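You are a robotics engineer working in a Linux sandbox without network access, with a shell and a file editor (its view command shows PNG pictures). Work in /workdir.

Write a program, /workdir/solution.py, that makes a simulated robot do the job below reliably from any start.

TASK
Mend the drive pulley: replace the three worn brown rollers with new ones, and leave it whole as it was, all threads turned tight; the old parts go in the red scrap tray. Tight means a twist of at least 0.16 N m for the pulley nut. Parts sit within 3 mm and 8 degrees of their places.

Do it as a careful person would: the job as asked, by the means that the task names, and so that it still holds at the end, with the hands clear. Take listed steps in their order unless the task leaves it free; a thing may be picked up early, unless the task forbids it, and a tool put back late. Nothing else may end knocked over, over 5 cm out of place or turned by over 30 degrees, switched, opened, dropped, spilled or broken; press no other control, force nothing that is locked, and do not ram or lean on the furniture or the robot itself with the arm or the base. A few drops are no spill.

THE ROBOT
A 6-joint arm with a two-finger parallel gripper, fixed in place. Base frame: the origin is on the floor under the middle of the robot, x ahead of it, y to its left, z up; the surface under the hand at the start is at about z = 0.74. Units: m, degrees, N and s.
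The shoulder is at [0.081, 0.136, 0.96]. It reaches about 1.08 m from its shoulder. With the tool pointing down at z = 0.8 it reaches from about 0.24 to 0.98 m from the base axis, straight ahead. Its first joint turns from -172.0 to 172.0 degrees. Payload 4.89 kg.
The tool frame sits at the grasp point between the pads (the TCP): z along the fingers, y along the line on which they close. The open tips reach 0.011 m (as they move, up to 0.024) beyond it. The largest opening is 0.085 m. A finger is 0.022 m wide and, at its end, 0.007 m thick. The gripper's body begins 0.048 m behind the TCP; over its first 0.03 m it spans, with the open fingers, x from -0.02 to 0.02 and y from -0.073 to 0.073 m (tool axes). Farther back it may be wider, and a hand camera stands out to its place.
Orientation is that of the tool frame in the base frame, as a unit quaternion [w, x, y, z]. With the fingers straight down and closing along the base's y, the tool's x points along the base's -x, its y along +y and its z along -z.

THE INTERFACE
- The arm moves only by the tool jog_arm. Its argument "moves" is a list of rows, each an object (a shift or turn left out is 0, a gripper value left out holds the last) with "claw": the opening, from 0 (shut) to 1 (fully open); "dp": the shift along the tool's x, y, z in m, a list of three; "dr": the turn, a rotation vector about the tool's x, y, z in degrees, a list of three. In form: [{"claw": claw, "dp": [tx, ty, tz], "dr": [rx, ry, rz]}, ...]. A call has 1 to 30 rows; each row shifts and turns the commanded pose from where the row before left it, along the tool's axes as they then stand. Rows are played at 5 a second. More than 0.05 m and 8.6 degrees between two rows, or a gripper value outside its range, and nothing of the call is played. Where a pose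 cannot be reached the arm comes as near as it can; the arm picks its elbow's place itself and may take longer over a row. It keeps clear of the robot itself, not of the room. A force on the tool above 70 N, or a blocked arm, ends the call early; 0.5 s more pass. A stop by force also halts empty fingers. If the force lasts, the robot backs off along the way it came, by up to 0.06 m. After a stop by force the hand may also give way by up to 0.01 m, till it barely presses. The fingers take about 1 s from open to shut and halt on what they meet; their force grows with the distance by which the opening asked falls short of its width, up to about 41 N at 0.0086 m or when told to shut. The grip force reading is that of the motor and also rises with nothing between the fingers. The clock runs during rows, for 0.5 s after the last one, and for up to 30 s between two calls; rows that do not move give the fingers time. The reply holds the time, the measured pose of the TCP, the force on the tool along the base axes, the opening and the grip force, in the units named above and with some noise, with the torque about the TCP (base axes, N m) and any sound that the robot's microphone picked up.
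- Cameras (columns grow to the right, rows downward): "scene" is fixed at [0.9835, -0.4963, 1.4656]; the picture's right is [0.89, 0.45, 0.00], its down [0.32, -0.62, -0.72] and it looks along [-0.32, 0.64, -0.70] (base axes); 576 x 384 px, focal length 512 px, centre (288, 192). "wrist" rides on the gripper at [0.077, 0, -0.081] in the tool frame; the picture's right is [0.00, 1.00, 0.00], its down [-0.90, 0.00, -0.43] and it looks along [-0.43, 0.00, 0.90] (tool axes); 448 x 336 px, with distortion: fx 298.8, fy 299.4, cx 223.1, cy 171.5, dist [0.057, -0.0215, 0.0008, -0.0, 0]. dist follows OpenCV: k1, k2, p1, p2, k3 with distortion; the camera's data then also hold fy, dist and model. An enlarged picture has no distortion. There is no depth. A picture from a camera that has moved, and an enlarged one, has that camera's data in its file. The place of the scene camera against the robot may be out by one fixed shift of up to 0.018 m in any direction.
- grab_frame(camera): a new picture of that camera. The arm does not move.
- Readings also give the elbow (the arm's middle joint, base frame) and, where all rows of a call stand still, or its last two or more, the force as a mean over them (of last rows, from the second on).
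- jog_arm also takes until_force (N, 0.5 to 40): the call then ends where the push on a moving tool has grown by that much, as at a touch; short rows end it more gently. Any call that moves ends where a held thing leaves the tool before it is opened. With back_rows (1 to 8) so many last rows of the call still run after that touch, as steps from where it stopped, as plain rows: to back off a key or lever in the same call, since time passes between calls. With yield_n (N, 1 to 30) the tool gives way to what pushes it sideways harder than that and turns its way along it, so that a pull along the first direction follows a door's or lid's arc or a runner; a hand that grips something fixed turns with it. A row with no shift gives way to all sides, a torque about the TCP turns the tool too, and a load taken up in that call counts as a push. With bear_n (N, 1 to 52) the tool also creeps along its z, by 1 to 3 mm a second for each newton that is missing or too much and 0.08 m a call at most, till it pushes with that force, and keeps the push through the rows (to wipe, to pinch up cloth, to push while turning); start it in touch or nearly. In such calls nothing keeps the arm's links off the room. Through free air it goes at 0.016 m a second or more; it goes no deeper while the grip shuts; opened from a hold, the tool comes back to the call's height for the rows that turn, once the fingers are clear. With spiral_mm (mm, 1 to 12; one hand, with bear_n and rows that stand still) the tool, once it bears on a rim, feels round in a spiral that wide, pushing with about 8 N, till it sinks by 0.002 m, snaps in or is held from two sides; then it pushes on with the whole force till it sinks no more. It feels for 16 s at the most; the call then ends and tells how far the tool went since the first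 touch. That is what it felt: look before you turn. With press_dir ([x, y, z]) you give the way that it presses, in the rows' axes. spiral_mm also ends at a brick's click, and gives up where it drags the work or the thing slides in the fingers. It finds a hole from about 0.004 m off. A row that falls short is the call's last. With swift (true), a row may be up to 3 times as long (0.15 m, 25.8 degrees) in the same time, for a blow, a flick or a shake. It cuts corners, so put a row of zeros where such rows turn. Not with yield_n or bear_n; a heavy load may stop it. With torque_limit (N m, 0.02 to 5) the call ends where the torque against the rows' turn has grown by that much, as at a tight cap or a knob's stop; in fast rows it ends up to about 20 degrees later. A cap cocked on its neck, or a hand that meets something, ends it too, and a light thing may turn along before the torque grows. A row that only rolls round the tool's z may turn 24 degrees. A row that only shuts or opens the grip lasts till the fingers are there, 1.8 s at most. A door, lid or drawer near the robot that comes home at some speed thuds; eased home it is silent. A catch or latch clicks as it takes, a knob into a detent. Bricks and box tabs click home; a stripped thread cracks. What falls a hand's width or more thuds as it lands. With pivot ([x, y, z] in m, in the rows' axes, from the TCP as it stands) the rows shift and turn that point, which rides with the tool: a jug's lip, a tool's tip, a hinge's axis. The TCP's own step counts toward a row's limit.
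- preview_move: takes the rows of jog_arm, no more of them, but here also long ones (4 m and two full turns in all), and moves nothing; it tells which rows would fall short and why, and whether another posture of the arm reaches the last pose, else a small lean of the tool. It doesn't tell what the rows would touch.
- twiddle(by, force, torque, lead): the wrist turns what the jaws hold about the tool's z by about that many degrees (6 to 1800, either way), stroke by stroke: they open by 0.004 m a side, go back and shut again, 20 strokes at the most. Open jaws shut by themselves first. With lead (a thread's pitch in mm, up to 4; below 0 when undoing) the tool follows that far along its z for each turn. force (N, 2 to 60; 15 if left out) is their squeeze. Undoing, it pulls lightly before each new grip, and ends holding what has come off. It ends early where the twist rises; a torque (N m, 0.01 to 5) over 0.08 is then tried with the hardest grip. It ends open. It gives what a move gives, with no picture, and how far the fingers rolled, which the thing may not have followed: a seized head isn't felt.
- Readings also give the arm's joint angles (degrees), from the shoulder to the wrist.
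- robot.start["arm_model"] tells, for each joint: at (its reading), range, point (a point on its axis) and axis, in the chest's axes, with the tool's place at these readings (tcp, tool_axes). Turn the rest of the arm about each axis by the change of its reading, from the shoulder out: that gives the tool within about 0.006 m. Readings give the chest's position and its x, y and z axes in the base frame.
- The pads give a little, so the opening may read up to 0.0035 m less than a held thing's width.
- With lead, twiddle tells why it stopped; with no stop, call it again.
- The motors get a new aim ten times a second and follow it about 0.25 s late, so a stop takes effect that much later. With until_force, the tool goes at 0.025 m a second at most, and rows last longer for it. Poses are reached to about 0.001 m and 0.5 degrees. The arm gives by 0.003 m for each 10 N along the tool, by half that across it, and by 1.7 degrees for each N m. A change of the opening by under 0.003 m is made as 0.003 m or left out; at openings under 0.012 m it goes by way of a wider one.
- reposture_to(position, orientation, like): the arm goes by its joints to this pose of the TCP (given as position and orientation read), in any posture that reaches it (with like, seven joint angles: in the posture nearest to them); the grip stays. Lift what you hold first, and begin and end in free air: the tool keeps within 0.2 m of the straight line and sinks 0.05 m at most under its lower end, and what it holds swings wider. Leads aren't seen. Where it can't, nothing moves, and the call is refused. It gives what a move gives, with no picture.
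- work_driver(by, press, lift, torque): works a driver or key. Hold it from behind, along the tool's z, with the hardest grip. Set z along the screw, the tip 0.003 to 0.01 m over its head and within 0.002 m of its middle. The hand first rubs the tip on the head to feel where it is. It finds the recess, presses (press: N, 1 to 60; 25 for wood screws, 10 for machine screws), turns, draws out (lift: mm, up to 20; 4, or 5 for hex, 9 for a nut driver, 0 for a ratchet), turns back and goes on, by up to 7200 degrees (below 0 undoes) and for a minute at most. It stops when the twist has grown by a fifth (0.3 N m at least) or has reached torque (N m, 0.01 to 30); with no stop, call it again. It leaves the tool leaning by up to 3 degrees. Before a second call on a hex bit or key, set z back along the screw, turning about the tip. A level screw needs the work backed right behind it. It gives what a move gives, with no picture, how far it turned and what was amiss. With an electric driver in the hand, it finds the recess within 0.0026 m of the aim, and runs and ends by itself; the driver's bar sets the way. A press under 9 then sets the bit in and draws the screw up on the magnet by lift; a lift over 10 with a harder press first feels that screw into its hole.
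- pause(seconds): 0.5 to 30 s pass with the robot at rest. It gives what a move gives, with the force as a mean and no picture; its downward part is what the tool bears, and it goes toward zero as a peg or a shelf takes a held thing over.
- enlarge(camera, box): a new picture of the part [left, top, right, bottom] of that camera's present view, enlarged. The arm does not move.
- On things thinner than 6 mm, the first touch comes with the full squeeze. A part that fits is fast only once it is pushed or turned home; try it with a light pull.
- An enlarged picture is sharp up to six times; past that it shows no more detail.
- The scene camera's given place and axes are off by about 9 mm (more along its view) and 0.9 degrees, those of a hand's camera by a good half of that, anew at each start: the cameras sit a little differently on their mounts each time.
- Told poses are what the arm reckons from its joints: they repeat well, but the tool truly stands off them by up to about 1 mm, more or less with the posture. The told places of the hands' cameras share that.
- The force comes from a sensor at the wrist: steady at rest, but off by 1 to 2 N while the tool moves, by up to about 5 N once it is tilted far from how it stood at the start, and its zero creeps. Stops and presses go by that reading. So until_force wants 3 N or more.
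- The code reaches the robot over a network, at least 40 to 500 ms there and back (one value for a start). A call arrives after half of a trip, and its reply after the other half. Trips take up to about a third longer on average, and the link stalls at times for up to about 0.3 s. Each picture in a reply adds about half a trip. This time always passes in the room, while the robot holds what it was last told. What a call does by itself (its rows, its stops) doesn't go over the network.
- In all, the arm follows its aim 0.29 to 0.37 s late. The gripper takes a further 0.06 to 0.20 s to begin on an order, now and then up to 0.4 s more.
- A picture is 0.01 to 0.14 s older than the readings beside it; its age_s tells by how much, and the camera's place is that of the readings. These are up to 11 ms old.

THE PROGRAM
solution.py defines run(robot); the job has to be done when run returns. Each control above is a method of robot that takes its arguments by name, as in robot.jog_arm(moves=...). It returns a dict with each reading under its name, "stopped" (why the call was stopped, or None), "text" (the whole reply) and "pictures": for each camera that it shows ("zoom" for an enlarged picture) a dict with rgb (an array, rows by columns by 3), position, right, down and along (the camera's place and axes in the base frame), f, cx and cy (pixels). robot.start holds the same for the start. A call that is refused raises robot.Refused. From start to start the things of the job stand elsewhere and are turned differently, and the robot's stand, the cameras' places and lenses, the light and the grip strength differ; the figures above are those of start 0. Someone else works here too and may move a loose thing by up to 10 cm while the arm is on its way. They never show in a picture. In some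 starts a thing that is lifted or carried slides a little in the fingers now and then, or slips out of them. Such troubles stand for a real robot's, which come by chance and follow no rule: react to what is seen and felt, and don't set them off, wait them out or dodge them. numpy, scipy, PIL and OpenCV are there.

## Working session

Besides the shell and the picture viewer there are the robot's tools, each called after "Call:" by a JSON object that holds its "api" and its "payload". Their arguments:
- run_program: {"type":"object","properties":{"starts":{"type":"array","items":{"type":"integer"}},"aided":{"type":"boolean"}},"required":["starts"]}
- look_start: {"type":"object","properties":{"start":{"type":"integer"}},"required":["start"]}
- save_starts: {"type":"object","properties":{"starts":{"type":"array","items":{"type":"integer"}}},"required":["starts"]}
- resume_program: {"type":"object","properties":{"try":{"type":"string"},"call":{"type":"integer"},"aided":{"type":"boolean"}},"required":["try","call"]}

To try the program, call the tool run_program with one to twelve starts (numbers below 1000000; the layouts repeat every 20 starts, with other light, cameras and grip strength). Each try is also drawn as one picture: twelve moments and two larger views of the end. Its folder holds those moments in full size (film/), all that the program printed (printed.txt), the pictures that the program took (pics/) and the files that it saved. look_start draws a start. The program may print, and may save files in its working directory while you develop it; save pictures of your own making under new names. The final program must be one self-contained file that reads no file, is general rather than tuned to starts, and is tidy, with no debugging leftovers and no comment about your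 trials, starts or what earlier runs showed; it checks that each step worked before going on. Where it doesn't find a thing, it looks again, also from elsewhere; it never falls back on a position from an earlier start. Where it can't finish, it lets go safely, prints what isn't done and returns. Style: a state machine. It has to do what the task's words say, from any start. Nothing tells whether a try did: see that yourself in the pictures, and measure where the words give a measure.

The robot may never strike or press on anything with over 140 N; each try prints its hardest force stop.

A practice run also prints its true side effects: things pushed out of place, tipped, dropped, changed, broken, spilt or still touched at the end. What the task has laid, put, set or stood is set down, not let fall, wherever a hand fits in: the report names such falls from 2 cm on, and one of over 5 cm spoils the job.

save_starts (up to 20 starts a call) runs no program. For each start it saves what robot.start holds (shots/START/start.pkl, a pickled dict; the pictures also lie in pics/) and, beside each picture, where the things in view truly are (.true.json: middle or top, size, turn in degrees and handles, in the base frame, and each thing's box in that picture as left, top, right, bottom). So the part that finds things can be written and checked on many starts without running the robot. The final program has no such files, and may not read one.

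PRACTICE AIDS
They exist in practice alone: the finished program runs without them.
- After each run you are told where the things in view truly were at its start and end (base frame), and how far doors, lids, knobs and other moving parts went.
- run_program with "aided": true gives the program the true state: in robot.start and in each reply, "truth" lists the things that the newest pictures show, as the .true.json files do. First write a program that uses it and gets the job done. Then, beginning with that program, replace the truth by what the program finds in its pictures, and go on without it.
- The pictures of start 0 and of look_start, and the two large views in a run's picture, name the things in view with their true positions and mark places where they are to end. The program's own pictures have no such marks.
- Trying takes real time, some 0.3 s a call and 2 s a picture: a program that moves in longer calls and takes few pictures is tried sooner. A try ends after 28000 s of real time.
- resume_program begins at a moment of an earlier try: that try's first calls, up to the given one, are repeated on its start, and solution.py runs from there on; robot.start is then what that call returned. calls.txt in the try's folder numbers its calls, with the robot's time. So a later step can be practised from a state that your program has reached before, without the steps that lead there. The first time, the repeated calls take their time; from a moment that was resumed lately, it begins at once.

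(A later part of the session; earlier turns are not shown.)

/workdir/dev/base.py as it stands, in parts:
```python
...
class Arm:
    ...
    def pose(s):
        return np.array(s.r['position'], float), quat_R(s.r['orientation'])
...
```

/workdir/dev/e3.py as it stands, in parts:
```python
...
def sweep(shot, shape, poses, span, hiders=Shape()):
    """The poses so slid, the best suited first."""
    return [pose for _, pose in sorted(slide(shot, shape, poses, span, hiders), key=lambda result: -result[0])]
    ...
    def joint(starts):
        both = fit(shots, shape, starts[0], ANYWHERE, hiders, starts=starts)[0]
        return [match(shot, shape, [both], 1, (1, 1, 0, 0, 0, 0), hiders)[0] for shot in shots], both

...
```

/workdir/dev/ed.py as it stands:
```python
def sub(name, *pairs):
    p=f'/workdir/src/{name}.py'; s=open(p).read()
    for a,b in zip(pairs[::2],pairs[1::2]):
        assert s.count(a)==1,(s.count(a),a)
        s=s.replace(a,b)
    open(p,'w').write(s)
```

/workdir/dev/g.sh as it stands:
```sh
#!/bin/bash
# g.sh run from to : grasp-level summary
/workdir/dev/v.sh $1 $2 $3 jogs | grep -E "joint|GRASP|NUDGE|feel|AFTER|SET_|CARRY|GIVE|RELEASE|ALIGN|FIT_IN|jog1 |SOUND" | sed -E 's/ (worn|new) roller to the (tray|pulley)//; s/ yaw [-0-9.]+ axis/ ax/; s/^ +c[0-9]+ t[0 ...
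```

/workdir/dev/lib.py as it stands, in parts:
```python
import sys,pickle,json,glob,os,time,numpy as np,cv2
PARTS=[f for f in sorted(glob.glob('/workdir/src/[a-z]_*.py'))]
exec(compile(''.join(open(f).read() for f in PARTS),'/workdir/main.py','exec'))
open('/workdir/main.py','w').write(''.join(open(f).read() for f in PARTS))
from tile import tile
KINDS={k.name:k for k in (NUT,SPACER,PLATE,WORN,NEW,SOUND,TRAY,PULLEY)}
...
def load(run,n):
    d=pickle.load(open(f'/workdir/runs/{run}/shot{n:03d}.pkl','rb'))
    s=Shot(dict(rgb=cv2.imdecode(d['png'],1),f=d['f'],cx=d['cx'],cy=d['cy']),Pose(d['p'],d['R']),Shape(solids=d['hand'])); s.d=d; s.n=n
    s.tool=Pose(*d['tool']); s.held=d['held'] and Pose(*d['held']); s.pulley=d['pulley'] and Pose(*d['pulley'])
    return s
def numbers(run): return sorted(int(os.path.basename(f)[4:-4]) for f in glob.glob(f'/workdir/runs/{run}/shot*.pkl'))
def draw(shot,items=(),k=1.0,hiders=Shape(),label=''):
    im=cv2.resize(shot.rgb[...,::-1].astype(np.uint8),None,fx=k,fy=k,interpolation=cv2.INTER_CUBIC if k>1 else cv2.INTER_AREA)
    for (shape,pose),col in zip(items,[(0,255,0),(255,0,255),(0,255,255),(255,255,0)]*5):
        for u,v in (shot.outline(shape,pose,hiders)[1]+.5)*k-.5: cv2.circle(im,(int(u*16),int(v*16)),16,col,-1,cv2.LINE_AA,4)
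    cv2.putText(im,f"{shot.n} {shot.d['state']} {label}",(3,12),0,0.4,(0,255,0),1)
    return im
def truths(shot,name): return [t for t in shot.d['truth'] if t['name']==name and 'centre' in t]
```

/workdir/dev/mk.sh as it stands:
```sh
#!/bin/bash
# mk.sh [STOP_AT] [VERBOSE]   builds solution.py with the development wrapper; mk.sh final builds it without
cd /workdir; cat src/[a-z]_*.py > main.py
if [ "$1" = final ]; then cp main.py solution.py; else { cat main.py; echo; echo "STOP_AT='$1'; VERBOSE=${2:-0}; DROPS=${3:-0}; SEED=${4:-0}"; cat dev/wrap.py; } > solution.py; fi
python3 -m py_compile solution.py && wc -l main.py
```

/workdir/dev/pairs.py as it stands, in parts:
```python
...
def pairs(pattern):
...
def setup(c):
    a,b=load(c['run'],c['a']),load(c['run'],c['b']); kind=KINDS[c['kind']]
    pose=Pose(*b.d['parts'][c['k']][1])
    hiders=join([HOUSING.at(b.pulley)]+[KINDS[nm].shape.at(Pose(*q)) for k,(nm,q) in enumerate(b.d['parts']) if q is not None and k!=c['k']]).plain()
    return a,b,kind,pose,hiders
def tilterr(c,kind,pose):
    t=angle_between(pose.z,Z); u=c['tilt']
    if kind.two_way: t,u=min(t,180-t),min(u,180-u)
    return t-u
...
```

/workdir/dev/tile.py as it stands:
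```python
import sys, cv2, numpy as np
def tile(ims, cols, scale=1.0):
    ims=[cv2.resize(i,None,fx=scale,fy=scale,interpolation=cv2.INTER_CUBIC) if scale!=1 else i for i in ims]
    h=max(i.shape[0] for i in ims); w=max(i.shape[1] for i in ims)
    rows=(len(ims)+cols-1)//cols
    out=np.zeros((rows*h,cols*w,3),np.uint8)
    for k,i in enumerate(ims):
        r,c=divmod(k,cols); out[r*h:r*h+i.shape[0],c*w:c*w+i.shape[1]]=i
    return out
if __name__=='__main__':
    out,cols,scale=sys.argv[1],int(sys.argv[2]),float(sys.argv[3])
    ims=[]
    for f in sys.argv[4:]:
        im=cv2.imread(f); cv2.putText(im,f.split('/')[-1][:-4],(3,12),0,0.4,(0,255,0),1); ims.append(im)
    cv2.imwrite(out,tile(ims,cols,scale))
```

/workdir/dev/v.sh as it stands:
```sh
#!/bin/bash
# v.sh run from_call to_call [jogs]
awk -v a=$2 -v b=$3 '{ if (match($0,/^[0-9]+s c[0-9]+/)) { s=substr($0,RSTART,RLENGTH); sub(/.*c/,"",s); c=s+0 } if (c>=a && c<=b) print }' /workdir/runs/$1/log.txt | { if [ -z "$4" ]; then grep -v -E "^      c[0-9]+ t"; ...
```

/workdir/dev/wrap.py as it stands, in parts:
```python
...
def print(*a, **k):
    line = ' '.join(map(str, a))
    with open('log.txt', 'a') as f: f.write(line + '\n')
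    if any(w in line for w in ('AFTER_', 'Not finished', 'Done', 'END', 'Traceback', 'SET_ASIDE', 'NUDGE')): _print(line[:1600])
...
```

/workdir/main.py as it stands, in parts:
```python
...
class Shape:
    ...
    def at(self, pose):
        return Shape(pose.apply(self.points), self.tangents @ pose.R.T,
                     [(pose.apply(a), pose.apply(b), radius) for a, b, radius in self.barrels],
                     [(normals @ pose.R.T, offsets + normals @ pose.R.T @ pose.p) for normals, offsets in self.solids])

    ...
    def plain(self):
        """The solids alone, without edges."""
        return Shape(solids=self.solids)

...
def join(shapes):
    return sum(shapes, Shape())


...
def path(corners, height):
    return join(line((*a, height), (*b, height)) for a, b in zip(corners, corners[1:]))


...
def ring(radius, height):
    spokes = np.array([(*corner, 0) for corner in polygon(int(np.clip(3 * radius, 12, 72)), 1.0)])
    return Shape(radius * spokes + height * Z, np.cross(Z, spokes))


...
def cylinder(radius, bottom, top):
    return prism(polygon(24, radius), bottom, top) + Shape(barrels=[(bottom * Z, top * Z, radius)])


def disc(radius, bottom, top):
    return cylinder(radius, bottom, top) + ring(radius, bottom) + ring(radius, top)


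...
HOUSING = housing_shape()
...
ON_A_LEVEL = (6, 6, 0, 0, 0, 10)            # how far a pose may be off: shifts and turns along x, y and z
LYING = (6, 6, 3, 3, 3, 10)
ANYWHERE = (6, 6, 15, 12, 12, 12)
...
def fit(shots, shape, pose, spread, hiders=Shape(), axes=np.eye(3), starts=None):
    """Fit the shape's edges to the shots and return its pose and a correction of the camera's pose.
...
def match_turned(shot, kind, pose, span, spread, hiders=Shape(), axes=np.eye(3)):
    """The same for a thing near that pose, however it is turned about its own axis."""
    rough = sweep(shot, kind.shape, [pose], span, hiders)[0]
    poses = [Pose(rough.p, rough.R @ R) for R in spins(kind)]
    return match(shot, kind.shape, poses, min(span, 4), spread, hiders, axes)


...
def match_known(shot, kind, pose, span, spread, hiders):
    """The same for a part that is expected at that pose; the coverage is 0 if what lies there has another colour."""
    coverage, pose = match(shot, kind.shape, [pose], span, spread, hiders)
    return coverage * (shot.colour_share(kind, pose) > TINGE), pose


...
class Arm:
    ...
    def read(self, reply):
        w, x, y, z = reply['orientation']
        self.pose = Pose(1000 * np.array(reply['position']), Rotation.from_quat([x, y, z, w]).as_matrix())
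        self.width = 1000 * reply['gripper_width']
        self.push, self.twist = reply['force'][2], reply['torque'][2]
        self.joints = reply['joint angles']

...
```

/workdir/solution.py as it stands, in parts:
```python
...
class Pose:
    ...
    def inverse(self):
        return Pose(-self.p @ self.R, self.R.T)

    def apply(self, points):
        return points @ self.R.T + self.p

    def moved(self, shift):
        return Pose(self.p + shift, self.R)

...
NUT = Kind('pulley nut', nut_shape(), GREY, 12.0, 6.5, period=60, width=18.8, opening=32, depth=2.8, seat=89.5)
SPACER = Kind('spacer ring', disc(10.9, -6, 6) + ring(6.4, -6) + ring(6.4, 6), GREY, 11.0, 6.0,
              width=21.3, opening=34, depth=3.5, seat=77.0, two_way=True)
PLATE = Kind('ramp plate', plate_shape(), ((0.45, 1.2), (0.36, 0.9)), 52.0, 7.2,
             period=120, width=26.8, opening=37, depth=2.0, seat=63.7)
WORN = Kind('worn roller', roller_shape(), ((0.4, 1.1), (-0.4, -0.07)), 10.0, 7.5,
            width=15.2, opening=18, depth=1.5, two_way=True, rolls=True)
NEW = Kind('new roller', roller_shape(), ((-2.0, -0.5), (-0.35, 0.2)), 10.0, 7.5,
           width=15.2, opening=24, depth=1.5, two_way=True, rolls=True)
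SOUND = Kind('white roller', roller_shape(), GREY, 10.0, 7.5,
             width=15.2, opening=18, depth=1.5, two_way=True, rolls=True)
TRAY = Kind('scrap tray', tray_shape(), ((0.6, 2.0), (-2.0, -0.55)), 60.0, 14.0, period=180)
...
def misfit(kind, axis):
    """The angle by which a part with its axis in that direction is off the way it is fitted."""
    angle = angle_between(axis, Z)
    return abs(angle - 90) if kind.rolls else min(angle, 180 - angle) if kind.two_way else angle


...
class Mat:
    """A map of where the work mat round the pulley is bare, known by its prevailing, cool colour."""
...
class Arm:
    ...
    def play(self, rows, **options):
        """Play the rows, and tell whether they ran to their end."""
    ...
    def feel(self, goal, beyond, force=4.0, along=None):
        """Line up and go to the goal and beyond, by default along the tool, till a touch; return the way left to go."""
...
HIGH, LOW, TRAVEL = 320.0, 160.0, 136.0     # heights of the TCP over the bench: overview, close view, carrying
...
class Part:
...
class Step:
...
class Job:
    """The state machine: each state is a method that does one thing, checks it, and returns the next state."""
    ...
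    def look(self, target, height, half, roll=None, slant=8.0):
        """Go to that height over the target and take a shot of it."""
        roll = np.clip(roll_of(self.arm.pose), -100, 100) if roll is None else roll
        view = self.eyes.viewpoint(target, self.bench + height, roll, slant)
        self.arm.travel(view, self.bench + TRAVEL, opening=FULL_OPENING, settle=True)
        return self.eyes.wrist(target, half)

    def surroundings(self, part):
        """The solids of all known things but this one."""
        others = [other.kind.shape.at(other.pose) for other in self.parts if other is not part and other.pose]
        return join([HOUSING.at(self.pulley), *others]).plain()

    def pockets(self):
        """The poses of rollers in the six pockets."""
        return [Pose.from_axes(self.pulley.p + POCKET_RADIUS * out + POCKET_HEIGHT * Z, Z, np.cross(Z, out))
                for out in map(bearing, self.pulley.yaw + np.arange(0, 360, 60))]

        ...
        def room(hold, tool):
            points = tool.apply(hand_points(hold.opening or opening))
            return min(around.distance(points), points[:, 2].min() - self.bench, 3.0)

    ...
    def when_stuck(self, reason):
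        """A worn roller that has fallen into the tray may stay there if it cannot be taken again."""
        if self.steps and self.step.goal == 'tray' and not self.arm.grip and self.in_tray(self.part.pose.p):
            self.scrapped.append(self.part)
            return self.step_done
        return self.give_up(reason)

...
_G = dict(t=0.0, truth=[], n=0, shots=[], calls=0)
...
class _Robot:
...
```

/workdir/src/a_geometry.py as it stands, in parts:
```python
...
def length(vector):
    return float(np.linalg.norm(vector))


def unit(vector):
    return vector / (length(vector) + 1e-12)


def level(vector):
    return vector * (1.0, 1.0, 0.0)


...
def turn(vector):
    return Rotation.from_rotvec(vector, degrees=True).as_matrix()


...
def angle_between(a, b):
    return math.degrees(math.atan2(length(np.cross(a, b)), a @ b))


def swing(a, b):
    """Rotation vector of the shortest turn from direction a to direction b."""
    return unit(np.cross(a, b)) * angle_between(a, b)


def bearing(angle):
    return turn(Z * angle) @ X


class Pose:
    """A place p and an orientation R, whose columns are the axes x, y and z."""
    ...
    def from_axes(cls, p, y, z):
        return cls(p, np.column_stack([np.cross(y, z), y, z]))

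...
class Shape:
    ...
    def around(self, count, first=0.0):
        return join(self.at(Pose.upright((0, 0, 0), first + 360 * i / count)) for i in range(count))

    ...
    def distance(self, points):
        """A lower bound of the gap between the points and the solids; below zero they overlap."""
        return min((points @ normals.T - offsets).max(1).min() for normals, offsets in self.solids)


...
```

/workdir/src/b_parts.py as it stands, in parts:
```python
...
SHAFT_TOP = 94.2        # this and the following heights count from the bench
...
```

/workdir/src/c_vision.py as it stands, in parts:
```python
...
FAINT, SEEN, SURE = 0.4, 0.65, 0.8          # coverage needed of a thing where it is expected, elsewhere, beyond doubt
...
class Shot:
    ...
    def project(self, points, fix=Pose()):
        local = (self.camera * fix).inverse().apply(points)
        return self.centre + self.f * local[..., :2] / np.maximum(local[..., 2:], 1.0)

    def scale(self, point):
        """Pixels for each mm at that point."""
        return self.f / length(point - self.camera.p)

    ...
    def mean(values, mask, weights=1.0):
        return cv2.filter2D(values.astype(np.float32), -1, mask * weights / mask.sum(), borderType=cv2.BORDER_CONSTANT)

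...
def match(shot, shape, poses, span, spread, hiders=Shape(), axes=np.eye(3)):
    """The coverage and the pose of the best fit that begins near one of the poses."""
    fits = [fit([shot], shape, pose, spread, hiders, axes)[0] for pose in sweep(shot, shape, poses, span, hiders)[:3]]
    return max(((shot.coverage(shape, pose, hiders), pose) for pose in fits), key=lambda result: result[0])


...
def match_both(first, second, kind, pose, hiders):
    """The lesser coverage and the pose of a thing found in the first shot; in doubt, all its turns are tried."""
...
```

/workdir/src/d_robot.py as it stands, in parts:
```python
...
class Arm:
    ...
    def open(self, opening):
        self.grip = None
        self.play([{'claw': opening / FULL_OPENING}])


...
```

```bash
cd /workdir/dev; cat > e4.py <<'E'
from ed import sub
sub('c_vision',
'''        for (_, one), (_, other) in sorted(pairs, key=lambda pair: -pair[0][0] - pair[1][0])[:3]:
            rough = joint([one, other])[1]
            fits.append(joint([sweep(shot, shape, [rough], 2, hiders)[0] for shot in shots]))
''',
'''        pairs = sorted(pairs, key=lambda pair: -pair[0][0] - pair[1][0])
        fits += [joint([one, other]) for (_, one), (_, other) in pairs[:4]]
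        fits = [joint([sweep(shot, shape, [rough], 2, hiders)[0] for shot in shots]) for _, rough in fits]
''')
sub('e_job',
'''    for yaw, lean, tilt in product(range(0, 360, 15), (0, 12, -12), (0, 20, -20)):
        tool = Pose(pose.p, Pose.from_axes(pose.p, bearing(yaw), -Z).R @ turn(X * lean + Y * tilt))
''',
'''    square = Pose.from_axes(pose.p, unit(level(pose.z) + 0.01 * X), -Z)
    for yaw, lean, tilt in product(range(0, 360, 15), (0, 12, -12), (0, 20, -20)):
        tool = Pose(pose.p, square.R @ turn(Z * yaw) @ turn(X * lean + Y * tilt))
''',
'''            return min(around.distance(points), points[:, 2].min() - self.bench, 3.0)
''',
'''            heights = points[:, 2] - self.bench
            return min(around.distance(points[heights < SHAFT_TOP + 8]), heights.min())
''',
'(-20, -1, 0, 3), (2500, 1200, 250, 0)','(-20, -1, 0, 3), (7000, 1200, 250, 0)')
sub('a_geometry','.max(1).min() for normals','.max(1).min(initial=99) for normals')
E
python3 e4.py; export OMP_NUM_THREADS=1 OPENBLAS_NUM_THREADS=1; time python3 t5.py
```

```text
good 80 of 95 good&acc 76 bad&acc 8
start31873 173 new  106 r 35 h 52 | cost 797 room 1.4 w 24.4 y.rad 0.50 tilt 23 depth 1.5 t 3.0
start71937 137 worn 31 r 47 h 56 | cost 371 room 2.6 w 20.0 y.rad 0.45 tilt 0 depth 1.5 t 0.7
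start121 103 ramp 0 r 0 h 63 | cost 0 room 6.3 w 26.8 y.rad 0.46 tilt 0 depth 2.0 t 0.0
start121 206 worn 90 r 30 h 47 | cost 878 room -0.2 w 20.0 y.rad 0.02 tilt 20 depth -3.5 t 7.7
start122 124 worn 110 r 40 h 47 | cost 806 room 0.9 w 20.8 y.rad 0.83 tilt 12 depth -1.0 t 4.8
start122 149 worn 157 r 41 h 47 | cost 850 room 3.1 w 21.0 y.rad 0.61 tilt 12 depth -3.5 t 3.3
start122 183 worn 110 r 33 h 49 | cost 714 room 0.4 w 20.0 y.rad 0.26 tilt 20 depth -1.0 t 4.6
start122 254 worn 90 r 29 h 49 | cost 839 room 0.1 w 23.0 y.rad 0.21 tilt 12 depth -1.0 t 6.6
start122 284 worn 45 r 31 h 50 | cost 723 room -0.4 w 20.1 y.rad 1.00 tilt 0 depth -3.5 t 5.7
start122 302 worn 31 r 31 h 48 | cost 1137 room -0.0 w 23.9 y.rad 0.07 tilt 23 depth -1.0 t 8.1
start122 314 worn 40 r 30 h 48 | cost 772 room -0.7 w 20.2 y.rad 0.86 tilt 12 depth -3.5 t 5.6
start122 326 worn 35 r 30 h 48 | cost 854 room -0.3 w 20.2 y.rad 0.82 tilt 23 depth -3.5 t 7.2
start122 347 worn 26 r 30 h 47 | cost 1034 room 1.0 w 22.2 y.rad 0.22 tilt 12 depth -3.5 t 8.8
start122 374 worn 35 r 31 h 48 | cost 1129 room 0.2 w 22.1 y.rad 0.65 tilt 23 depth -3.5 t 8.4
start123 129 worn 47 r 32 h 49 | cost 742 room 0.2 w 19.9 y.rad 0.82 tilt 23 depth -3.5 t 4.1
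start123 166 worn 32 r 31 h 47 | cost 1077 room -0.3 w 23.7 y.rad 0.20 tilt 12 depth -1.0 t 9.7
start123 225 worn 29 r 31 h 48 | cost 1044 room 0.0 w 21.4 y.rad 0.67 tilt 23 depth -3.5 t 8.0
start124 124 worn 151 r 48 h 56 | cost 829 room 1.7 w 24.8 y.rad 0.68 tilt 23 depth 1.5 t 3.2
start124 146 worn 154 r 49 h 57 | cost 822 room 2.9 w 25.0 y.rad 0.85 tilt 23 depth 1.5 t 1.6
start124 155 worn 160 r 49 h 57 | cost 394 room 0.1 w 20.0 y.rad 0.99 tilt 25 depth 1.5 t 1.3
start124 170 worn 148 r 48 h 56 | cost 816 room 2.9 w 24.9 y.rad 0.66 tilt 23 depth 1.5 t 1.3
start124 179 worn 149 r 48 h 57 | cost 846 room 2.7 w 24.9 y.rad 0.67 tilt 23 depth 1.5 t 2.2
start124 195 worn 154 r 48 h 57 | cost 792 room 3.6 w 24.8 y.rad 0.66 tilt 23 depth 1.5 t 1.8
start124 204 worn 152 r 47 h 56 | cost 791 room 2.9 w 24.8 y.rad 0.66 tilt 23 depth 1.5 t 1.9
start125 139 worn 110 r 39 h 48 | cost 802 room 1.2 w 20.7 y.rad 0.81 tilt 12 depth -1.0 t 4.4
start125 170 worn 107 r 39 h 49 | cost 797 room 3.0 w 20.6 y.rad 0.73 tilt 12 depth -1.0 t 2.7
start125 180 worn 116 r 40 h 47 | cost 796 room 1.0 w 21.1 y.rad 0.71 tilt 12 depth -1.0 t 5.0
start125 206 worn 102 r 40 h 47 | cost 801 room 0.7 w 20.5 y.rad 0.63 tilt 12 depth -1.0 t 6.3
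start125 223 worn 97 r 41 h 47 | cost 839 room 1.0 w 23.0 y.rad 0.70 tilt 12 depth -1.0 t 7.7
start125 279 worn 88 r 47 h 58 | cost 309 room 0.8 w 20.0 y.rad 0.99 tilt 0 depth 1.5 t 0.7
start125 319 new  136 r 30 h 47 | cost 820 room -0.7 w 20.5 y.rad 0.81 tilt 12 depth -3.5 t 6.7
start125 340 new  153 r 31 h 47 | cost 820 room -0.5 w 20.5 y.rad 0.82 tilt 23 depth -3.5 t 9.8
real	5m22.237s
user	9m43.598s
sys	0m8.545s
```

```bash
cd /workdir/dev; cat > t6.py <<'E'
from pairs import *
from multiprocessing import Pool
cv2.setNumThreads(1)
P=pickle.load(open('pairs.pkl','rb'))
def one(c):
    a,b,kind,pose,hiders=setup(c); t=time.time()
    cov,p=match_both(a,b,kind,pose,hiders)
    return c,cov,p.p-c['true'],tilterr(c,kind,p),length(a.camera.p-b.camera.p),angle_between(a.camera.p-p.p,b.camera.p-p.p),time.time()-t
with Pool(2) as pool: R=pool.map(one,P)
good=[length(r[2])<2.5 and abs(r[3])<8 for r in R]; acc=[r[1]>SEEN-0.1 for r in R]
print('good',sum(good),'of',len(R),'good&acc',sum(g and a for g,a in zip(good,acc)),'bad&acc',sum(a and not g for g,a in zip(good,acc)),'t',np.mean([r[-1] for r in R]),'median angle',np.median([r[5] for r in R]))
for g,a,(c,cov,e,t,base,ang,_) in zip(good,acc,R):
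    if not(g and a): print(c['run'],c['a'],c['b'],c['kind'][:4],round(cov,2),np.round(e,1),round(t),c['tilt'],'angle',round(ang))
E
export OMP_NUM_THREADS=1 OPENBLAS_NUM_THREADS=1; time python3 t6.py
```

```text
good 80 of 95 good&acc 80 bad&acc 11 t 3.077502243142379 median angle 23.175651472356005
027_start117 244 247 spac 0.24 [ 28.1 -19.8  11.9] 90 0 angle 56
028_start58125 224 226 ramp 0.05 [40.4 16.4 -0. ] 0 0 angle 22
028_start71937 128 132 worn 0.77 [-0.4 -0.7  2.5] 3 31 angle 17
028_start71937 224 226 worn 0.83 [ 0.  -0.  -5.9] 0 90 angle 15
028_start71937 322 324 new  0.89 [ 1.2  0.3 -2.8] -2 90 angle 17
029_start120 142 144 worn 0.8 [ 1.1 -1.3 -2.3] 0 66 angle 23
029_start121 131 133 worn 0.67 [-3.9 -2.   9. ] -4 96 angle 5
029_start121 136 138 worn 0.64 [-1.3 -0.6  8. ] 2 96 angle 5
029_start121 141 143 worn 0.77 [-0.7 -0.4  3.6] 3 96 angle 5
029_start123 122 124 worn 0.5 [-1.1  2.1  4.2] -3 47 angle 23
029_start123 159 161 worn 0.64 [-0.7  2.3  3.2] 7 32 angle 28
029_start123 168 171 worn 0.6 [ 0.9  1.2 -0.4] 12 32 angle 19
029_start125 142 144 worn 0.49 [ 0.3 -1.8  5.7] 4 110 angle 27
029_start125 189 191 worn 0.68 [-1.4 -2.5  8.5] 3 116 angle 28
029_start125 209 211 worn 0.69 [-2.  -2.  -1.9] 10 102 angle 20
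real	2m41.213s
user	4m45.264s
sys	0m8.315s
```

```bash
cd /workdir/dev; cat > e5.py <<'E'
from ed import sub
sub('e_job',
'''        """With the shut fingers on its top, roll a roller that they cannot get round to where there is more room."""
        part, pose, around = self.part, self.part.pose, self.surroundings(self.part)
        across = unit(np.cross(Z, pose.z))
        ways = [across, -across] if abs(pose.z[2]) < 0.9 else list(map(bearing, range(0, 360, 30)))
        way = max(ways, key=lambda way: around.distance(pose.p + np.outer((12, 18), way) + 4 * Z))
''',
'''        """With the shut fingers on its top, tip a wedged roller the way it leans, or roll it to where there is room."""
        part, pose, around = self.part, self.part.pose, self.surroundings(self.part)
        lean = unit(level(pose.z * np.sign(pose.z[2])) + 0.01 * X)
        ways = [lean] if misfit(part.kind, pose.z) > 30 else [np.cross(Z, lean), np.cross(lean, Z)]
        way = max(ways, key=lambda way: around.distance(pose.p + np.outer((12, 18), way) + 4 * Z))
''',
'''            self.arm.feel(self.arm.pose.moved(20 * way - 1.5 * Z), 0, 12.0, way)
''',
'''            self.arm.play([{'dp': (way @ self.arm.pose.R / 1000).tolist()}] * 14, bear_n=4.0)
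''')
E
python3 e5.py
cat > res.py <<'E'

def run(robot):
    r = _Robot(robot); _G['rng'] = np.random.default_rng(SEED)
    d = _pickle.load(open(RESUME, 'rb'))
    r.start = robot.grab_frame(camera='wrist')
    job = Job(r); _G['job'] = job
    kinds = {k.name: k for k in (NUT, SPACER, PLATE, WORN, NEW, SOUND, TRAY)}
    job.pulley = Pose(*d['pulley']); job.bench = job.pulley.p[2]
    job.eyes.fix = (Pose(*d['tool']) * job.eyes.mount).inverse() * Pose(d['p'], d['R'])
    job.parts = [Part(kinds[n], q and Pose(*q)) for n, q in d['parts']]
    job.nut, job.spacer, job.plate, job.tray = job.parts[:4]; job.threaded = False
    job.mat = Mat([job.look(job.pulley.p, HIGH, 300, roll, 15) for roll in (60, -60)], job.pulley.p)
    name = d['step'].split(' to the ')[0]; cam = Pose(d['p'], d['R'])
    part = min((q for q in job.parts if q.kind.name == name and q.pose), key=lambda q: length(d['f'] * cam.inverse().apply(q.pose.p)[:2] / cam.inverse().apply(q.pose.p)[2] + (d['cx'] - 224, d['cy'] - 166)))
    free = [p for p in job.pockets() if not any(q is not part and q.pose and length(q.pose.p - p.p) < 5 for q in job.parts)]
    part.seat = min(free, key=lambda p: length(p.p - part.pose.p))
    job.steps = [Step(part, d['step'].split(' to the ')[1])]; job.stages = [('x', lambda: None)]
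    state = job.locate; nudges = NUDGES
    try:
        while state:
            try:
                state = state()
                if state == job.grasp and nudges: nudges -= 1; state = job.nudge
            except Slipped: state = job.after_slip
            except Bumped: state = job.after_bump
            except Stuck as e: state = job.when_stuck(e)
    except Exception: print(_tb.format_exc()[-1500:] + 'Traceback')
    print('END t', _G['t'], 'calls', _G['calls'])
E
cat > mkres.sh <<'E'
#!/bin/bash
# mkres.sh RUN SHOT NUDGES
cd /workdir; dev/mk.sh none 1 0 0 >/dev/null; { echo "RESUME='/workdir/runs/$1/shot$2.pkl'; NUDGES=${3:-0}"; cat dev/res.py; } >> solution.py
E
chmod +x mkres.sh; ./mkres.sh 029_start125 319 1
```

```text
(no output)
```

Call:
{"api": "resume_program", "payload": {"try": "029_start125", "call": 313, "aided": true}}

```text
start 125: the program crashed; ended at 625 s after 1 calls; force stops 0; side effects: none; picture: runs/030_start125/film.png
truly, at the start (base frame, m): new blue roller middle [0.568, -0.173, 0.756], turned 163.0 degrees; new blue roller middle [0.555, -0.215, 0.756], turned 163.0 degrees; new blue roller middle [0.542, -0.257, 0.756], turned 163.0 degrees; ramp plate middle [0.545, -0.37, 0.804], turned -90.0 degrees; spacer ring middle [0.545, -0.37, 0.817], turned -90.0 degrees; pulley nut middle [0.545, -0.37, 0.829], turned -90.0 degrees; red scrap tray top [0.479, -0.52, 0.744], turned -54.0 degrees
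truly, at the end (base frame, m): new blue roller middle [0.568, -0.173, 0.756], turned 163.0 degrees; new blue roller middle [0.555, -0.215, 0.756], turned 163.0 degrees; new blue roller middle [0.519, -0.353, 0.788], turned 99.0 degrees; white roller middle [0.572, -0.385, 0.786], turned -31.0 degrees; white roller middle [0.546, -0.339, 0.786], turned 90.0 degrees; white roller middle [0.519, -0.385, 0.786], turned -150.0 degrees; ramp plate middle [0.704, -0.41, 0.747], turned -61.0 degrees; spacer ring middle [0.606, -0.502, 0.746], turned -91.0 degrees; pulley nut middle [0.56, -0.487, 0.746], turned -30.0 degrees; worn brown roller middle [0.492, -0.51, 0.754], turned -61.0 degrees; worn brown roller middle [0.447, -0.508, 0.754], turned -60.0 degrees; worn brown roller middle [0.474, -0.485, 0.754], turned -59.0 degrees; red scrap tray top [0.479, -0.52, 0.744], turned -54.0 degrees; roller board middle [0.641, -0.242, 0.745], turned -107.0 degrees; red scrap tray middle [0.479, -0.52, 0.754], turned -54.0 degrees; brass thumb nut middle [0.628, -0.047, 0.764], turned -90.0 degrees
Traceback (most recent call last):
  File "solution.py", line 1738, in run
    job = Job(r); _G['job'] = job
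  File "solution.py", line 939, in __init__
    self.arm = Arm(robot)
               ~~~^^^^^^^
  File "solution.py", line 723, in __init__
    self.read(robot.start)
    ~~~~~~~~~^^^^^^^^^^^^^
  File "solution.py", line 726, in read
    w, x, y, z = reply['orientation']
                 ~~~~~^^^^^^^^^^^^^^^
KeyError: 'orientation'
```

```bash
cd /workdir/dev; sed -i "s/    r.start = robot.grab_frame(camera='wrist')/    r.start = dict(robot.start, pictures=robot.grab_frame(camera='wrist')['pictures'])/" res.py; ./mkres.sh 029_start125 319 1
```

```text
(no output)
```

Call:
{"api": "resume_program", "payload": {"try": "029_start125", "call": 313, "aided": true}}

```text
start 125: the program ran to its end; ended at 766 s after 62 calls; force stops 0; side effects: none; picture: runs/031_start125/film.png
truly, at the start (base frame, m): new blue roller middle [0.568, -0.173, 0.756], turned 163.0 degrees; new blue roller middle [0.555, -0.215, 0.756], turned 163.0 degrees; new blue roller middle [0.542, -0.257, 0.756], turned 163.0 degrees; ramp plate middle [0.545, -0.37, 0.804], turned -90.0 degrees; spacer ring middle [0.545, -0.37, 0.817], turned -90.0 degrees; pulley nut middle [0.545, -0.37, 0.829], turned -90.0 degrees; red scrap tray top [0.479, -0.52, 0.744], turned -54.0 degrees
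truly, at the end (base frame, m): new blue roller middle [0.568, -0.173, 0.756], turned 163.0 degrees; new blue roller middle [0.555, -0.215, 0.756], turned 163.0 degrees; new blue roller middle [0.519, -0.354, 0.786], turned -30.0 degrees; white roller middle [0.572, -0.385, 0.786], turned -31.0 degrees; white roller middle [0.546, -0.339, 0.786], turned 90.0 degrees; white roller middle [0.519, -0.385, 0.786], turned -150.0 degrees; ramp plate middle [0.704, -0.41, 0.747], turned -61.0 degrees; spacer ring middle [0.606, -0.502, 0.746], turned -91.0 degrees; pulley nut middle [0.56, -0.487, 0.746], turned -30.0 degrees; worn brown roller middle [0.492, -0.51, 0.754], turned -61.0 degrees; worn brown roller middle [0.447, -0.508, 0.754], turned -60.0 degrees; worn brown roller middle [0.474, -0.485, 0.754], turned -59.0 degrees; red scrap tray top [0.479, -0.52, 0.744], turned -54.0 degrees; red scrap tray middle [0.479, -0.52, 0.754], turned -54.0 degrees; roller board middle [0.641, -0.242, 0.745], turned -107.0 degrees; brass thumb nut middle [0.628, -0.047, 0.764], turned -90.0 degrees
644s c9 NUDGE new roller to the pulley w 24.4 z 859.1 roll 30 F 0.4 T 0.03
END t 765.8 calls 61
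```

```bash
cd /workdir; r=$(ls runs | tail -1); dev/g.sh $r 0 999
```

```text
 | w 0.0
 joint at[519.1 -354.1 787.5] ax[-0.15 -0.69 0.71] err[0.1 -1.1 -0.5] yaw 99 tilt 136 cov[0.85 0.97]
644s c9 NUDGE w 24.4 z 859.1 roll 30 | feel left 0.4 | w 0.0
 joint at[519.5 -352.3 788.6] ax[-0.21 -0.58 0.78] err[-0.5 -0.3 0.6] yaw 94 tilt 146 cov[0.82 0.76]
 joint at[519.7 -352.5 788.1] ax[-0.24 -0.45 0.86] err[-0.3 -0.5 0.1] yaw 94 tilt 146 cov[0.75 0.77]
 joint at[519.5 -352.3 788.6] ax[-0.26 -0.68 0.68] err[-0.5 -0.3 0.6] yaw 94 tilt 146 cov[0.69 0.51]
 joint at[519.8 -352.5 788.2] ax[-0.36 -0.56 0.75] err[-0.2 -0.5 0.2] yaw 94 tilt 146 cov[0.55 0.73]
 joint at[519.5 -351.7 789.5] ax[-0.00 -0.52 0.86] err[-0.5 0.3 1.5] yaw 94 tilt 146 cov[0.33 0.57]
 joint at[519.6 -352.5 788.4] ax[-0.23 -0.55 0.80] err[-0.4 -0.5 0.4] yaw 94 tilt 146 cov[0.83 0.75]
 joint at[519.7 -352.5 787.8] ax[-0.24 -0.46 0.85] err[-0.3 -0.5 -0.2] yaw 94 tilt 146 cov[0.69 0.80]
 joint at[519.5 -352.2 788.7] ax[-0.27 -0.68 0.68] err[-0.5 -0.2 0.7] yaw 94 tilt 146 cov[0.69 0.52]
 joint at[519.6 -352.5 788.4] ax[-0.26 -0.54 0.80] err[-0.4 -0.5 0.4] yaw 94 tilt 146 cov[0.88 0.73]
 joint at[518.7 -352.0 789.9] ax[-0.00 -0.50 0.87] err[-1.3 -0.0 1.9] yaw 94 tilt 146 cov[0.49 0.44]
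673s c19 GRASP w 24.7 z 858.6 roll 38 | feel left None | w 19.2
691s c23 CARRY w 19.2 z 816.2 roll 47
695s c25 SET_DOWN w 19.2 z 808.8 roll 11 | feel left 0.4
700s c27 RELEASE w 19.2 z 780.9 roll 11 | w 28.1
 joint at[472.2 -259.5 747.8] ax[-0.14 0.07 0.99] err[1.2 -0.5 0.8] yaw 106 tilt 180 cov[0.73 0.87]
 joint at[470.3 -258.7 746.9] ax[0.13 -0.05 0.99] err[-0.7 0.3 -0.1] yaw 106 tilt 180 cov[0.73 0.82]
 joint at[471.8 -259.8 747.2] ax[-0.11 0.13 0.98] err[0.8 -0.8 0.2] yaw 106 tilt 180 cov[0.75 0.90]
 joint at[470.7 -260.1 745.9] ax[0.03 0.15 0.99] err[-0.3 -1.1 -1.1] yaw 106 tilt 180 cov[0.72 0.75]
 joint at[471.9 -259.4 747.0] ax[-0.13 0.07 0.99] err[0.9 -0.4 -0.0] yaw 106 tilt 180 cov[0.75 0.88]
 joint at[471.6 -259.5 746.3] ax[-0.10 0.07 0.99] err[0.6 -0.5 -0.7] yaw 106 tilt 180 cov[0.73 0.87]
 joint at[470.5 -258.4 747.2] ax[0.12 -0.09 0.99] err[-0.5 0.6 0.2] yaw 106 tilt 180 cov[0.70 0.80]
 joint at[471.8 -259.7 747.0] ax[-0.11 0.12 0.99] err[0.8 -0.7 0.0] yaw 106 tilt 180 cov[0.75 0.90]
 joint at[472.1 -259.3 747.6] ax[-0.13 0.04 0.99] err[1.1 -0.3 0.6] yaw 106 tilt 180 cov[0.75 0.90]
 joint at[471.6 -259.6 746.4] ax[-0.11 0.08 0.99] err[0.6 -0.6 -0.6] yaw 106 tilt 180 cov[0.73 0.90]
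712s c35 GRASP w 29.6 z 791.7 roll -48 | feel left None | w 20.0
723s c38 CARRY w 20.0 z 767.3 roll -58
729s c40 SET_DOWN w 20.0 z 787.1 roll -49 | feel left -1.1
734s c42 RELEASE w 20.0 z 767.3 roll -51 | w 28.9
 joint at[481.2 -269.1 748.8] ax[0.86 0.51 0.02] err[0.2 -0.1 -1.2] yaw 120 tilt 90 cov[1.00 0.97]
744s c50 GRASP w 23.9 z 802.3 roll 10 | feel left None | w 15.1
751s c53 CARRY w 15.1 z 771.3 roll 11
757s c55 ALIGN w 15.1 z 835.9 roll 158
757s c56 FIT_IN w 15.1 z 835.9 roll 158 | feel left -0.9
763s c58 RELEASE w 15.1 z 807.5 roll 159 | w 19.5
```

```bash
cd /workdir/dev; cat > t7.py <<'E'
from lib import *
run='031_start125'; print([(n,load(run,n).d['state']) for n in numbers(run)])
ims=[]
for n,p,ax in ((33,(471.0,-259.0,747.3),Z),(35,(471.0,-259.0,747.3),Z),(50,(481.0,-269.0,749.8),unit(np.array([.86,.51,0]))),(19,(519.6,-352.5,788.2),unit(np.array([-.24,-.52,.82])))):
    n=min(numbers(run),key=lambda m:abs(m-n)); s=load(run,n)
    pose=Pose(p,turn(swing(Z,ax))); c,pose=match(s,NEW.shape,[pose],3,(6,6,0,1,1,1))
    im=draw(s,[(NEW.shape,pose)],3.0); u,v=(s.project(pose.p)*3).astype(int); k=330
    im=cv2.copyMakeBorder(im,k,k,k,k,0)[v:v+2*k,u:u+2*k]; ims.append(im); print(n,c,s.scale(pose.p))
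cv2.imwrite('o.png',tile(ims,2))
E
python3 t7.py
```

```text
[(3, None), (5, None), (7, 'locate'), (9, 'approach'), (16, 'locate'), (17, 'locate'), (19, 'approach'), (32, 'locate'), (33, 'locate'), (35, 'approach'), (47, 'locate'), (48, 'locate'), (50, 'approach'), (56, 'align'), (61, 'release')]
33 0.75 6.541310937282393
35 0.8666666666666667 6.64752159144944
50 1.0 6.894503384772747
19 0.9487179487179487 6.964322806961778
```

View /workdir/dev/o.png

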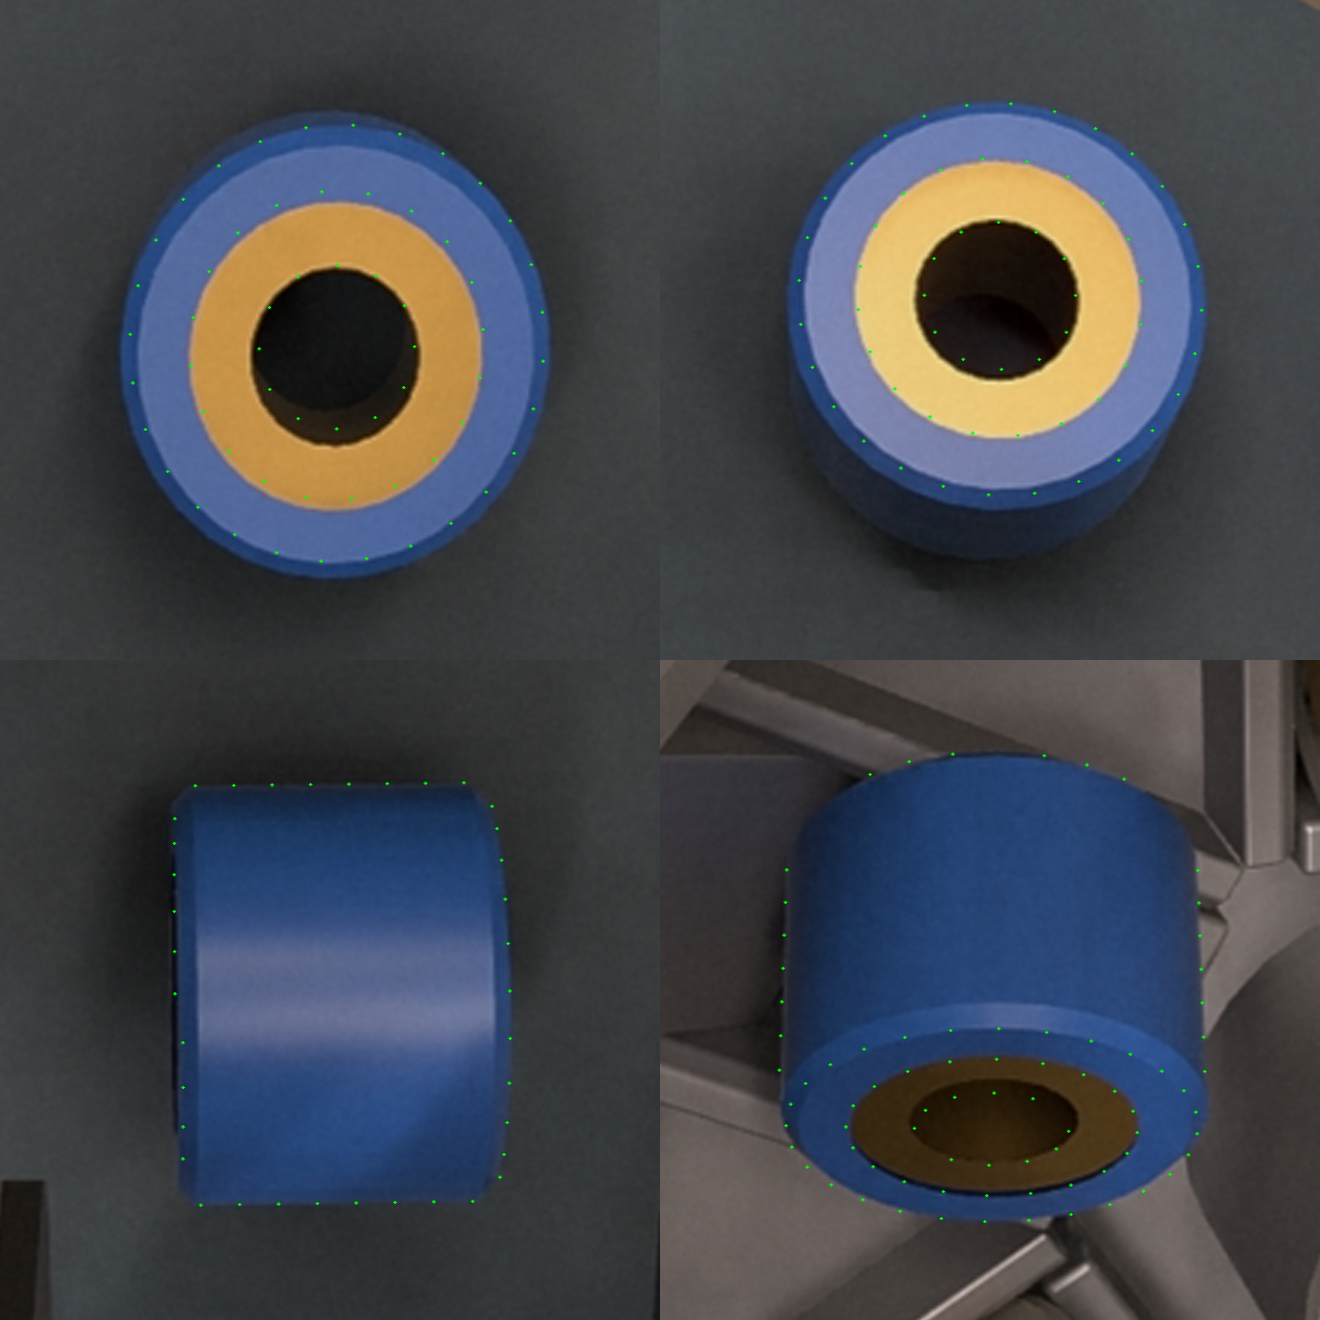

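```bash
cd /workdir/dev; cat > e6.py <<'E'
from ed import sub
sub('b_parts',
'''    ends = join(ring(9.6, end) + ring(6.8, end) + ring(3.6, end) for end in (-7.4, 7.4))
    return cylinder(10.0, -7.4, 7.4) + ends
''',
'''    bush = join(ring(6.8, end) + ring(3.9, end) for end in (-7.45, 7.45))
    return disc(10.0, -6.4, 6.4) + cylinder(9.15, -7.3, 7.3).plain() + ring(9.15, -7.3) + ring(9.15, 7.3) + bush
''')
sub('c_vision','< self.scale(pose.p), 1)','< 0.7 * self.scale(pose.p), 1)')
E
python3 e6.py; sed -i "s#PARTS=\[f for f in sorted(glob.glob('/workdir/src/\[a-z\]_\*.py'))\]#PARTS=sorted(glob.glob('/workdir/'+os.environ.get('SRC','src')+'/[a-z]_*.py'))#; s#^open('/workdir/main.py','w')#if 'SRC' not in os.environ: open('/workdir/main.py','w')#" lib.py
cat > reg.py <<'E'
from lib import *
from multiprocessing import Pool
from collections import defaultdict
cv2.setNumThreads(1)
NAME={'worn roller':'worn brown roller','new roller':'new blue roller'}
def hid(s,k): return join([HOUSING.at(s.pulley)]+[KINDS[nm].shape.at(Pose(*q)) for j,(nm,q) in enumerate(s.d['parts']) if q is not None and j!=k]).plain()
def err(s,nm,p):
    T=truths(s,NAME.get(nm,nm))
    return min((p-np.array(t['centre'])*1e3 for t in T),key=length) if T else np.zeros(3)*np.nan
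def one(run):
    out=[]; prev=None
    if 'AFTER_SLIP' in open(f'/workdir/runs/{run}/log.txt').read(): return out
    for n in numbers(run):
        s=load(run,n); st=s.d['state']
        if st in('approach','release'):
            nm=s.d['step'].split(' to the ')[0]; goal=s.d['step'].split(' to the ')[1]; kind=KINDS[nm]
            k,pose=min(((k,Pose(*q)) for k,(m,q) in enumerate(s.d['parts']) if m==nm and q is not None),key=lambda t:length(s.project(t[1].p)-s.size/2)); h=hid(s,k)
            if st=='release': c,p=match_known(s,kind,pose,6,(4,4,0,2,2,6),h); out.append((f'release {nm} {goal}',c,err(s,nm,p.p)))
            elif goal!='pulley': c,p=match_known(s,kind,pose,3,ON_A_LEVEL,h); out.append((f'seated {nm}',c,err(s,nm,p.p)))
            else:
                c,pose=match_turned(prev,kind,pose,5,LYING if kind.rolls else ON_A_LEVEL,h); out.append((f'first {nm}',c,err(s,nm,pose.p)))
                own=match(s,kind.shape,[pose],10,LYING,h)[1]; p=fit([prev,s],kind.shape,pose,ANYWHERE,h,starts=[pose,own])[0]
                out.append((f'pair {nm}',min(match(v,kind.shape,[p],1,(1,1,0,0,0,0),h)[0] for v in (prev,s)),err(s,nm,p.p)))
        if st=='check_rollers':
            for k,(nm,q) in enumerate(s.d['parts']):
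                if nm in('white roller','new roller'):
                    c,p=match_known(s,KINDS[nm],Pose(*q),3,ON_A_LEVEL,hid(s,k)); out.append((f'check {nm}',c,err(s,nm,p.p)))
        prev=s
    return out
runs=[os.path.basename(r) for r in sorted(glob.glob('/workdir/runs/02[67]*'))]
with Pool(2) as pool: R=sum(pool.map(one,runs),[])
D=defaultdict(list)
for k,c,e in R: D[k].append((c,*e))
for k in sorted(D):
    a=np.array(D[k]); print(f"{k:30s} n{len(a):3d} cov min {a[:,0].min():.2f} med {np.median(a[:,0]):.2f} | xy rms {np.sqrt(np.nanmean(a[:,1:3]**2)*2):.2f} max {np.nanmax(np.hypot(a[:,1],a[:,2])):.1f} z mean {np.nanmean(a[:,3]):.2f} sd {np.nanstd(a[:,3]):.2f}")
E
export OMP_NUM_THREADS=1 OPENBLAS_NUM_THREADS=1; SRC=src_v028 python3 reg.py; echo; python3 reg.py
```

```text
check new roller               n 39 cov min 0.69 med 0.82 | xy rms 1.15 max 2.3 z mean -0.13 sd 0.48
check white roller             n 39 cov min 0.72 med 0.88 | xy rms 0.93 max 2.4 z mean -0.13 sd 0.48
first new roller               n 40 cov min 0.82 med 0.92 | xy rms 1.18 max 3.0 z mean -4.47 sd 1.35
first pulley nut               n 15 cov min 0.90 med 0.94 | xy rms 0.81 max 1.6 z mean 0.39 sd 0.46
first ramp plate               n 14 cov min 0.97 med 0.97 | xy rms 16.41 max 61.3 z mean 0.20 sd 0.46
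first spacer ring              n 13 cov min 0.84 med 0.95 | xy rms 1.01 max 1.6 z mean -0.11 sd 0.48
pair new roller                n 40 cov min 0.61 med 0.91 | xy rms 0.92 max 2.2 z mean -0.79 sd 0.97
pair pulley nut                n 15 cov min 0.89 med 0.93 | xy rms 0.75 max 2.0 z mean 0.12 sd 0.54
pair ramp plate                n 14 cov min 0.09 med 0.95 | xy rms 16.39 max 61.2 z mean -0.05 sd 0.53
pair spacer ring               n 13 cov min 0.88 med 0.97 | xy rms 0.93 max 1.8 z mean -0.88 sd 0.63
release new roller pulley      n 39 cov min 0.77 med 0.93 | xy rms 0.86 max 1.6 z mean -0.54 sd 0.78
release pulley nut mat         n 14 cov min 0.94 med 0.98 | xy rms 0.58 max 1.1 z mean 0.41 sd 0.71
release ramp plate mat         n 14 cov min 0.74 med 0.97 | xy rms 0.84 max 1.5 z mean 0.19 sd 0.48
release ramp plate pulley      n 13 cov min 0.91 med 0.95 | xy rms 0.91 max 1.7 z mean -0.57 sd 0.48
release spacer ring mat        n 14 cov min 0.93 med 0.99 | xy rms 0.71 max 1.4 z mean -0.10 sd 0.47
release spacer ring pulley     n 13 cov min 0.94 med 0.98 | xy rms 1.23 max 2.5 z mean -1.25 sd 0.63
release worn roller tray       n 41 cov min 0.79 med 0.93 | xy rms 0.89 max 1.7 z mean -0.11 sd 0.59
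seated pulley nut              n 14 cov min 0.99 med 1.00 | xy rms 0.64 max 1.5 z mean 0.37 sd 0.47
seated ramp plate              n 14 cov min 0.79 med 0.94 | xy rms 0.73 max 1.8 z mean -0.43 sd 0.47
seated spacer ring             n 14 cov min 0.85 med 0.99 | xy rms 0.65 max 1.3 z mean -0.13 sd 0.47
seated worn roller             n 43 cov min 0.70 med 1.00 | xy rms 0.92 max 1.9 z mean -0.14 sd 0.47

check new roller               n 39 cov min 0.53 med 0.65 | xy rms 1.00 max 2.1 z mean -0.13 sd 0.48
check white roller             n 39 cov min 0.54 med 0.68 | xy rms 0.96 max 2.4 z mean -0.13 sd 0.48
first new roller               n 40 cov min 0.56 med 0.69 | xy rms 1.23 max 3.0 z mean -4.16 sd 1.34
first pulley nut               n 15 cov min 0.90 med 0.94 | xy rms 0.81 max 1.6 z mean 0.39 sd 0.46
first ramp plate               n 14 cov min 0.97 med 0.97 | xy rms 16.41 max 61.3 z mean 0.20 sd 0.46
first spacer ring              n 13 cov min 0.88 med 0.95 | xy rms 0.96 max 1.6 z mean -0.11 sd 0.48
pair new roller                n 40 cov min 0.53 med 0.67 | xy rms 0.97 max 2.2 z mean -0.98 sd 0.87
pair pulley nut                n 15 cov min 0.89 med 0.93 | xy rms 0.75 max 2.1 z mean 0.10 sd 0.53
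pair ramp plate                n 14 cov min 0.08 med 0.96 | xy rms 16.39 max 61.2 z mean -0.05 sd 0.52
pair spacer ring               n 13 cov min 0.86 med 0.97 | xy rms 0.92 max 1.8 z mean -0.87 sd 0.65
release new roller pulley      n 39 cov min 0.60 med 0.77 | xy rms 0.82 max 1.3 z mean -0.54 sd 0.78
release pulley nut mat         n 14 cov min 0.94 med 0.98 | xy rms 0.58 max 1.1 z mean 0.41 sd 0.71
release ramp plate mat         n 14 cov min 0.74 med 0.97 | xy rms 0.84 max 1.4 z mean 0.19 sd 0.48
release ramp plate pulley      n 13 cov min 0.90 med 0.95 | xy rms 0.91 max 1.7 z mean -0.57 sd 0.48
release spacer ring mat        n 14 cov min 0.91 med 0.99 | xy rms 0.70 max 1.4 z mean -0.10 sd 0.47
release spacer ring pulley     n 13 cov min 0.93 med 0.98 | xy rms 1.24 max 2.5 z mean -1.25 sd 0.63
release worn roller tray       n 41 cov min 0.42 med 0.57 | xy rms 0.97 max 1.7 z mean -0.11 sd 0.59
seated pulley nut              n 14 cov min 0.99 med 1.00 | xy rms 0.64 max 1.5 z mean 0.37 sd 0.47
seated ramp plate              n 14 cov min 0.79 med 0.94 | xy rms 0.73 max 1.8 z mean -0.43 sd 0.47
seated spacer ring             n 14 cov min 0.87 med 0.98 | xy rms 0.65 max 1.3 z mean -0.13 sd 0.47
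seated worn roller             n 43 cov min 0.49 med 0.64 | xy rms 1.49 max 2.6 z mean -0.14 sd 0.47
```

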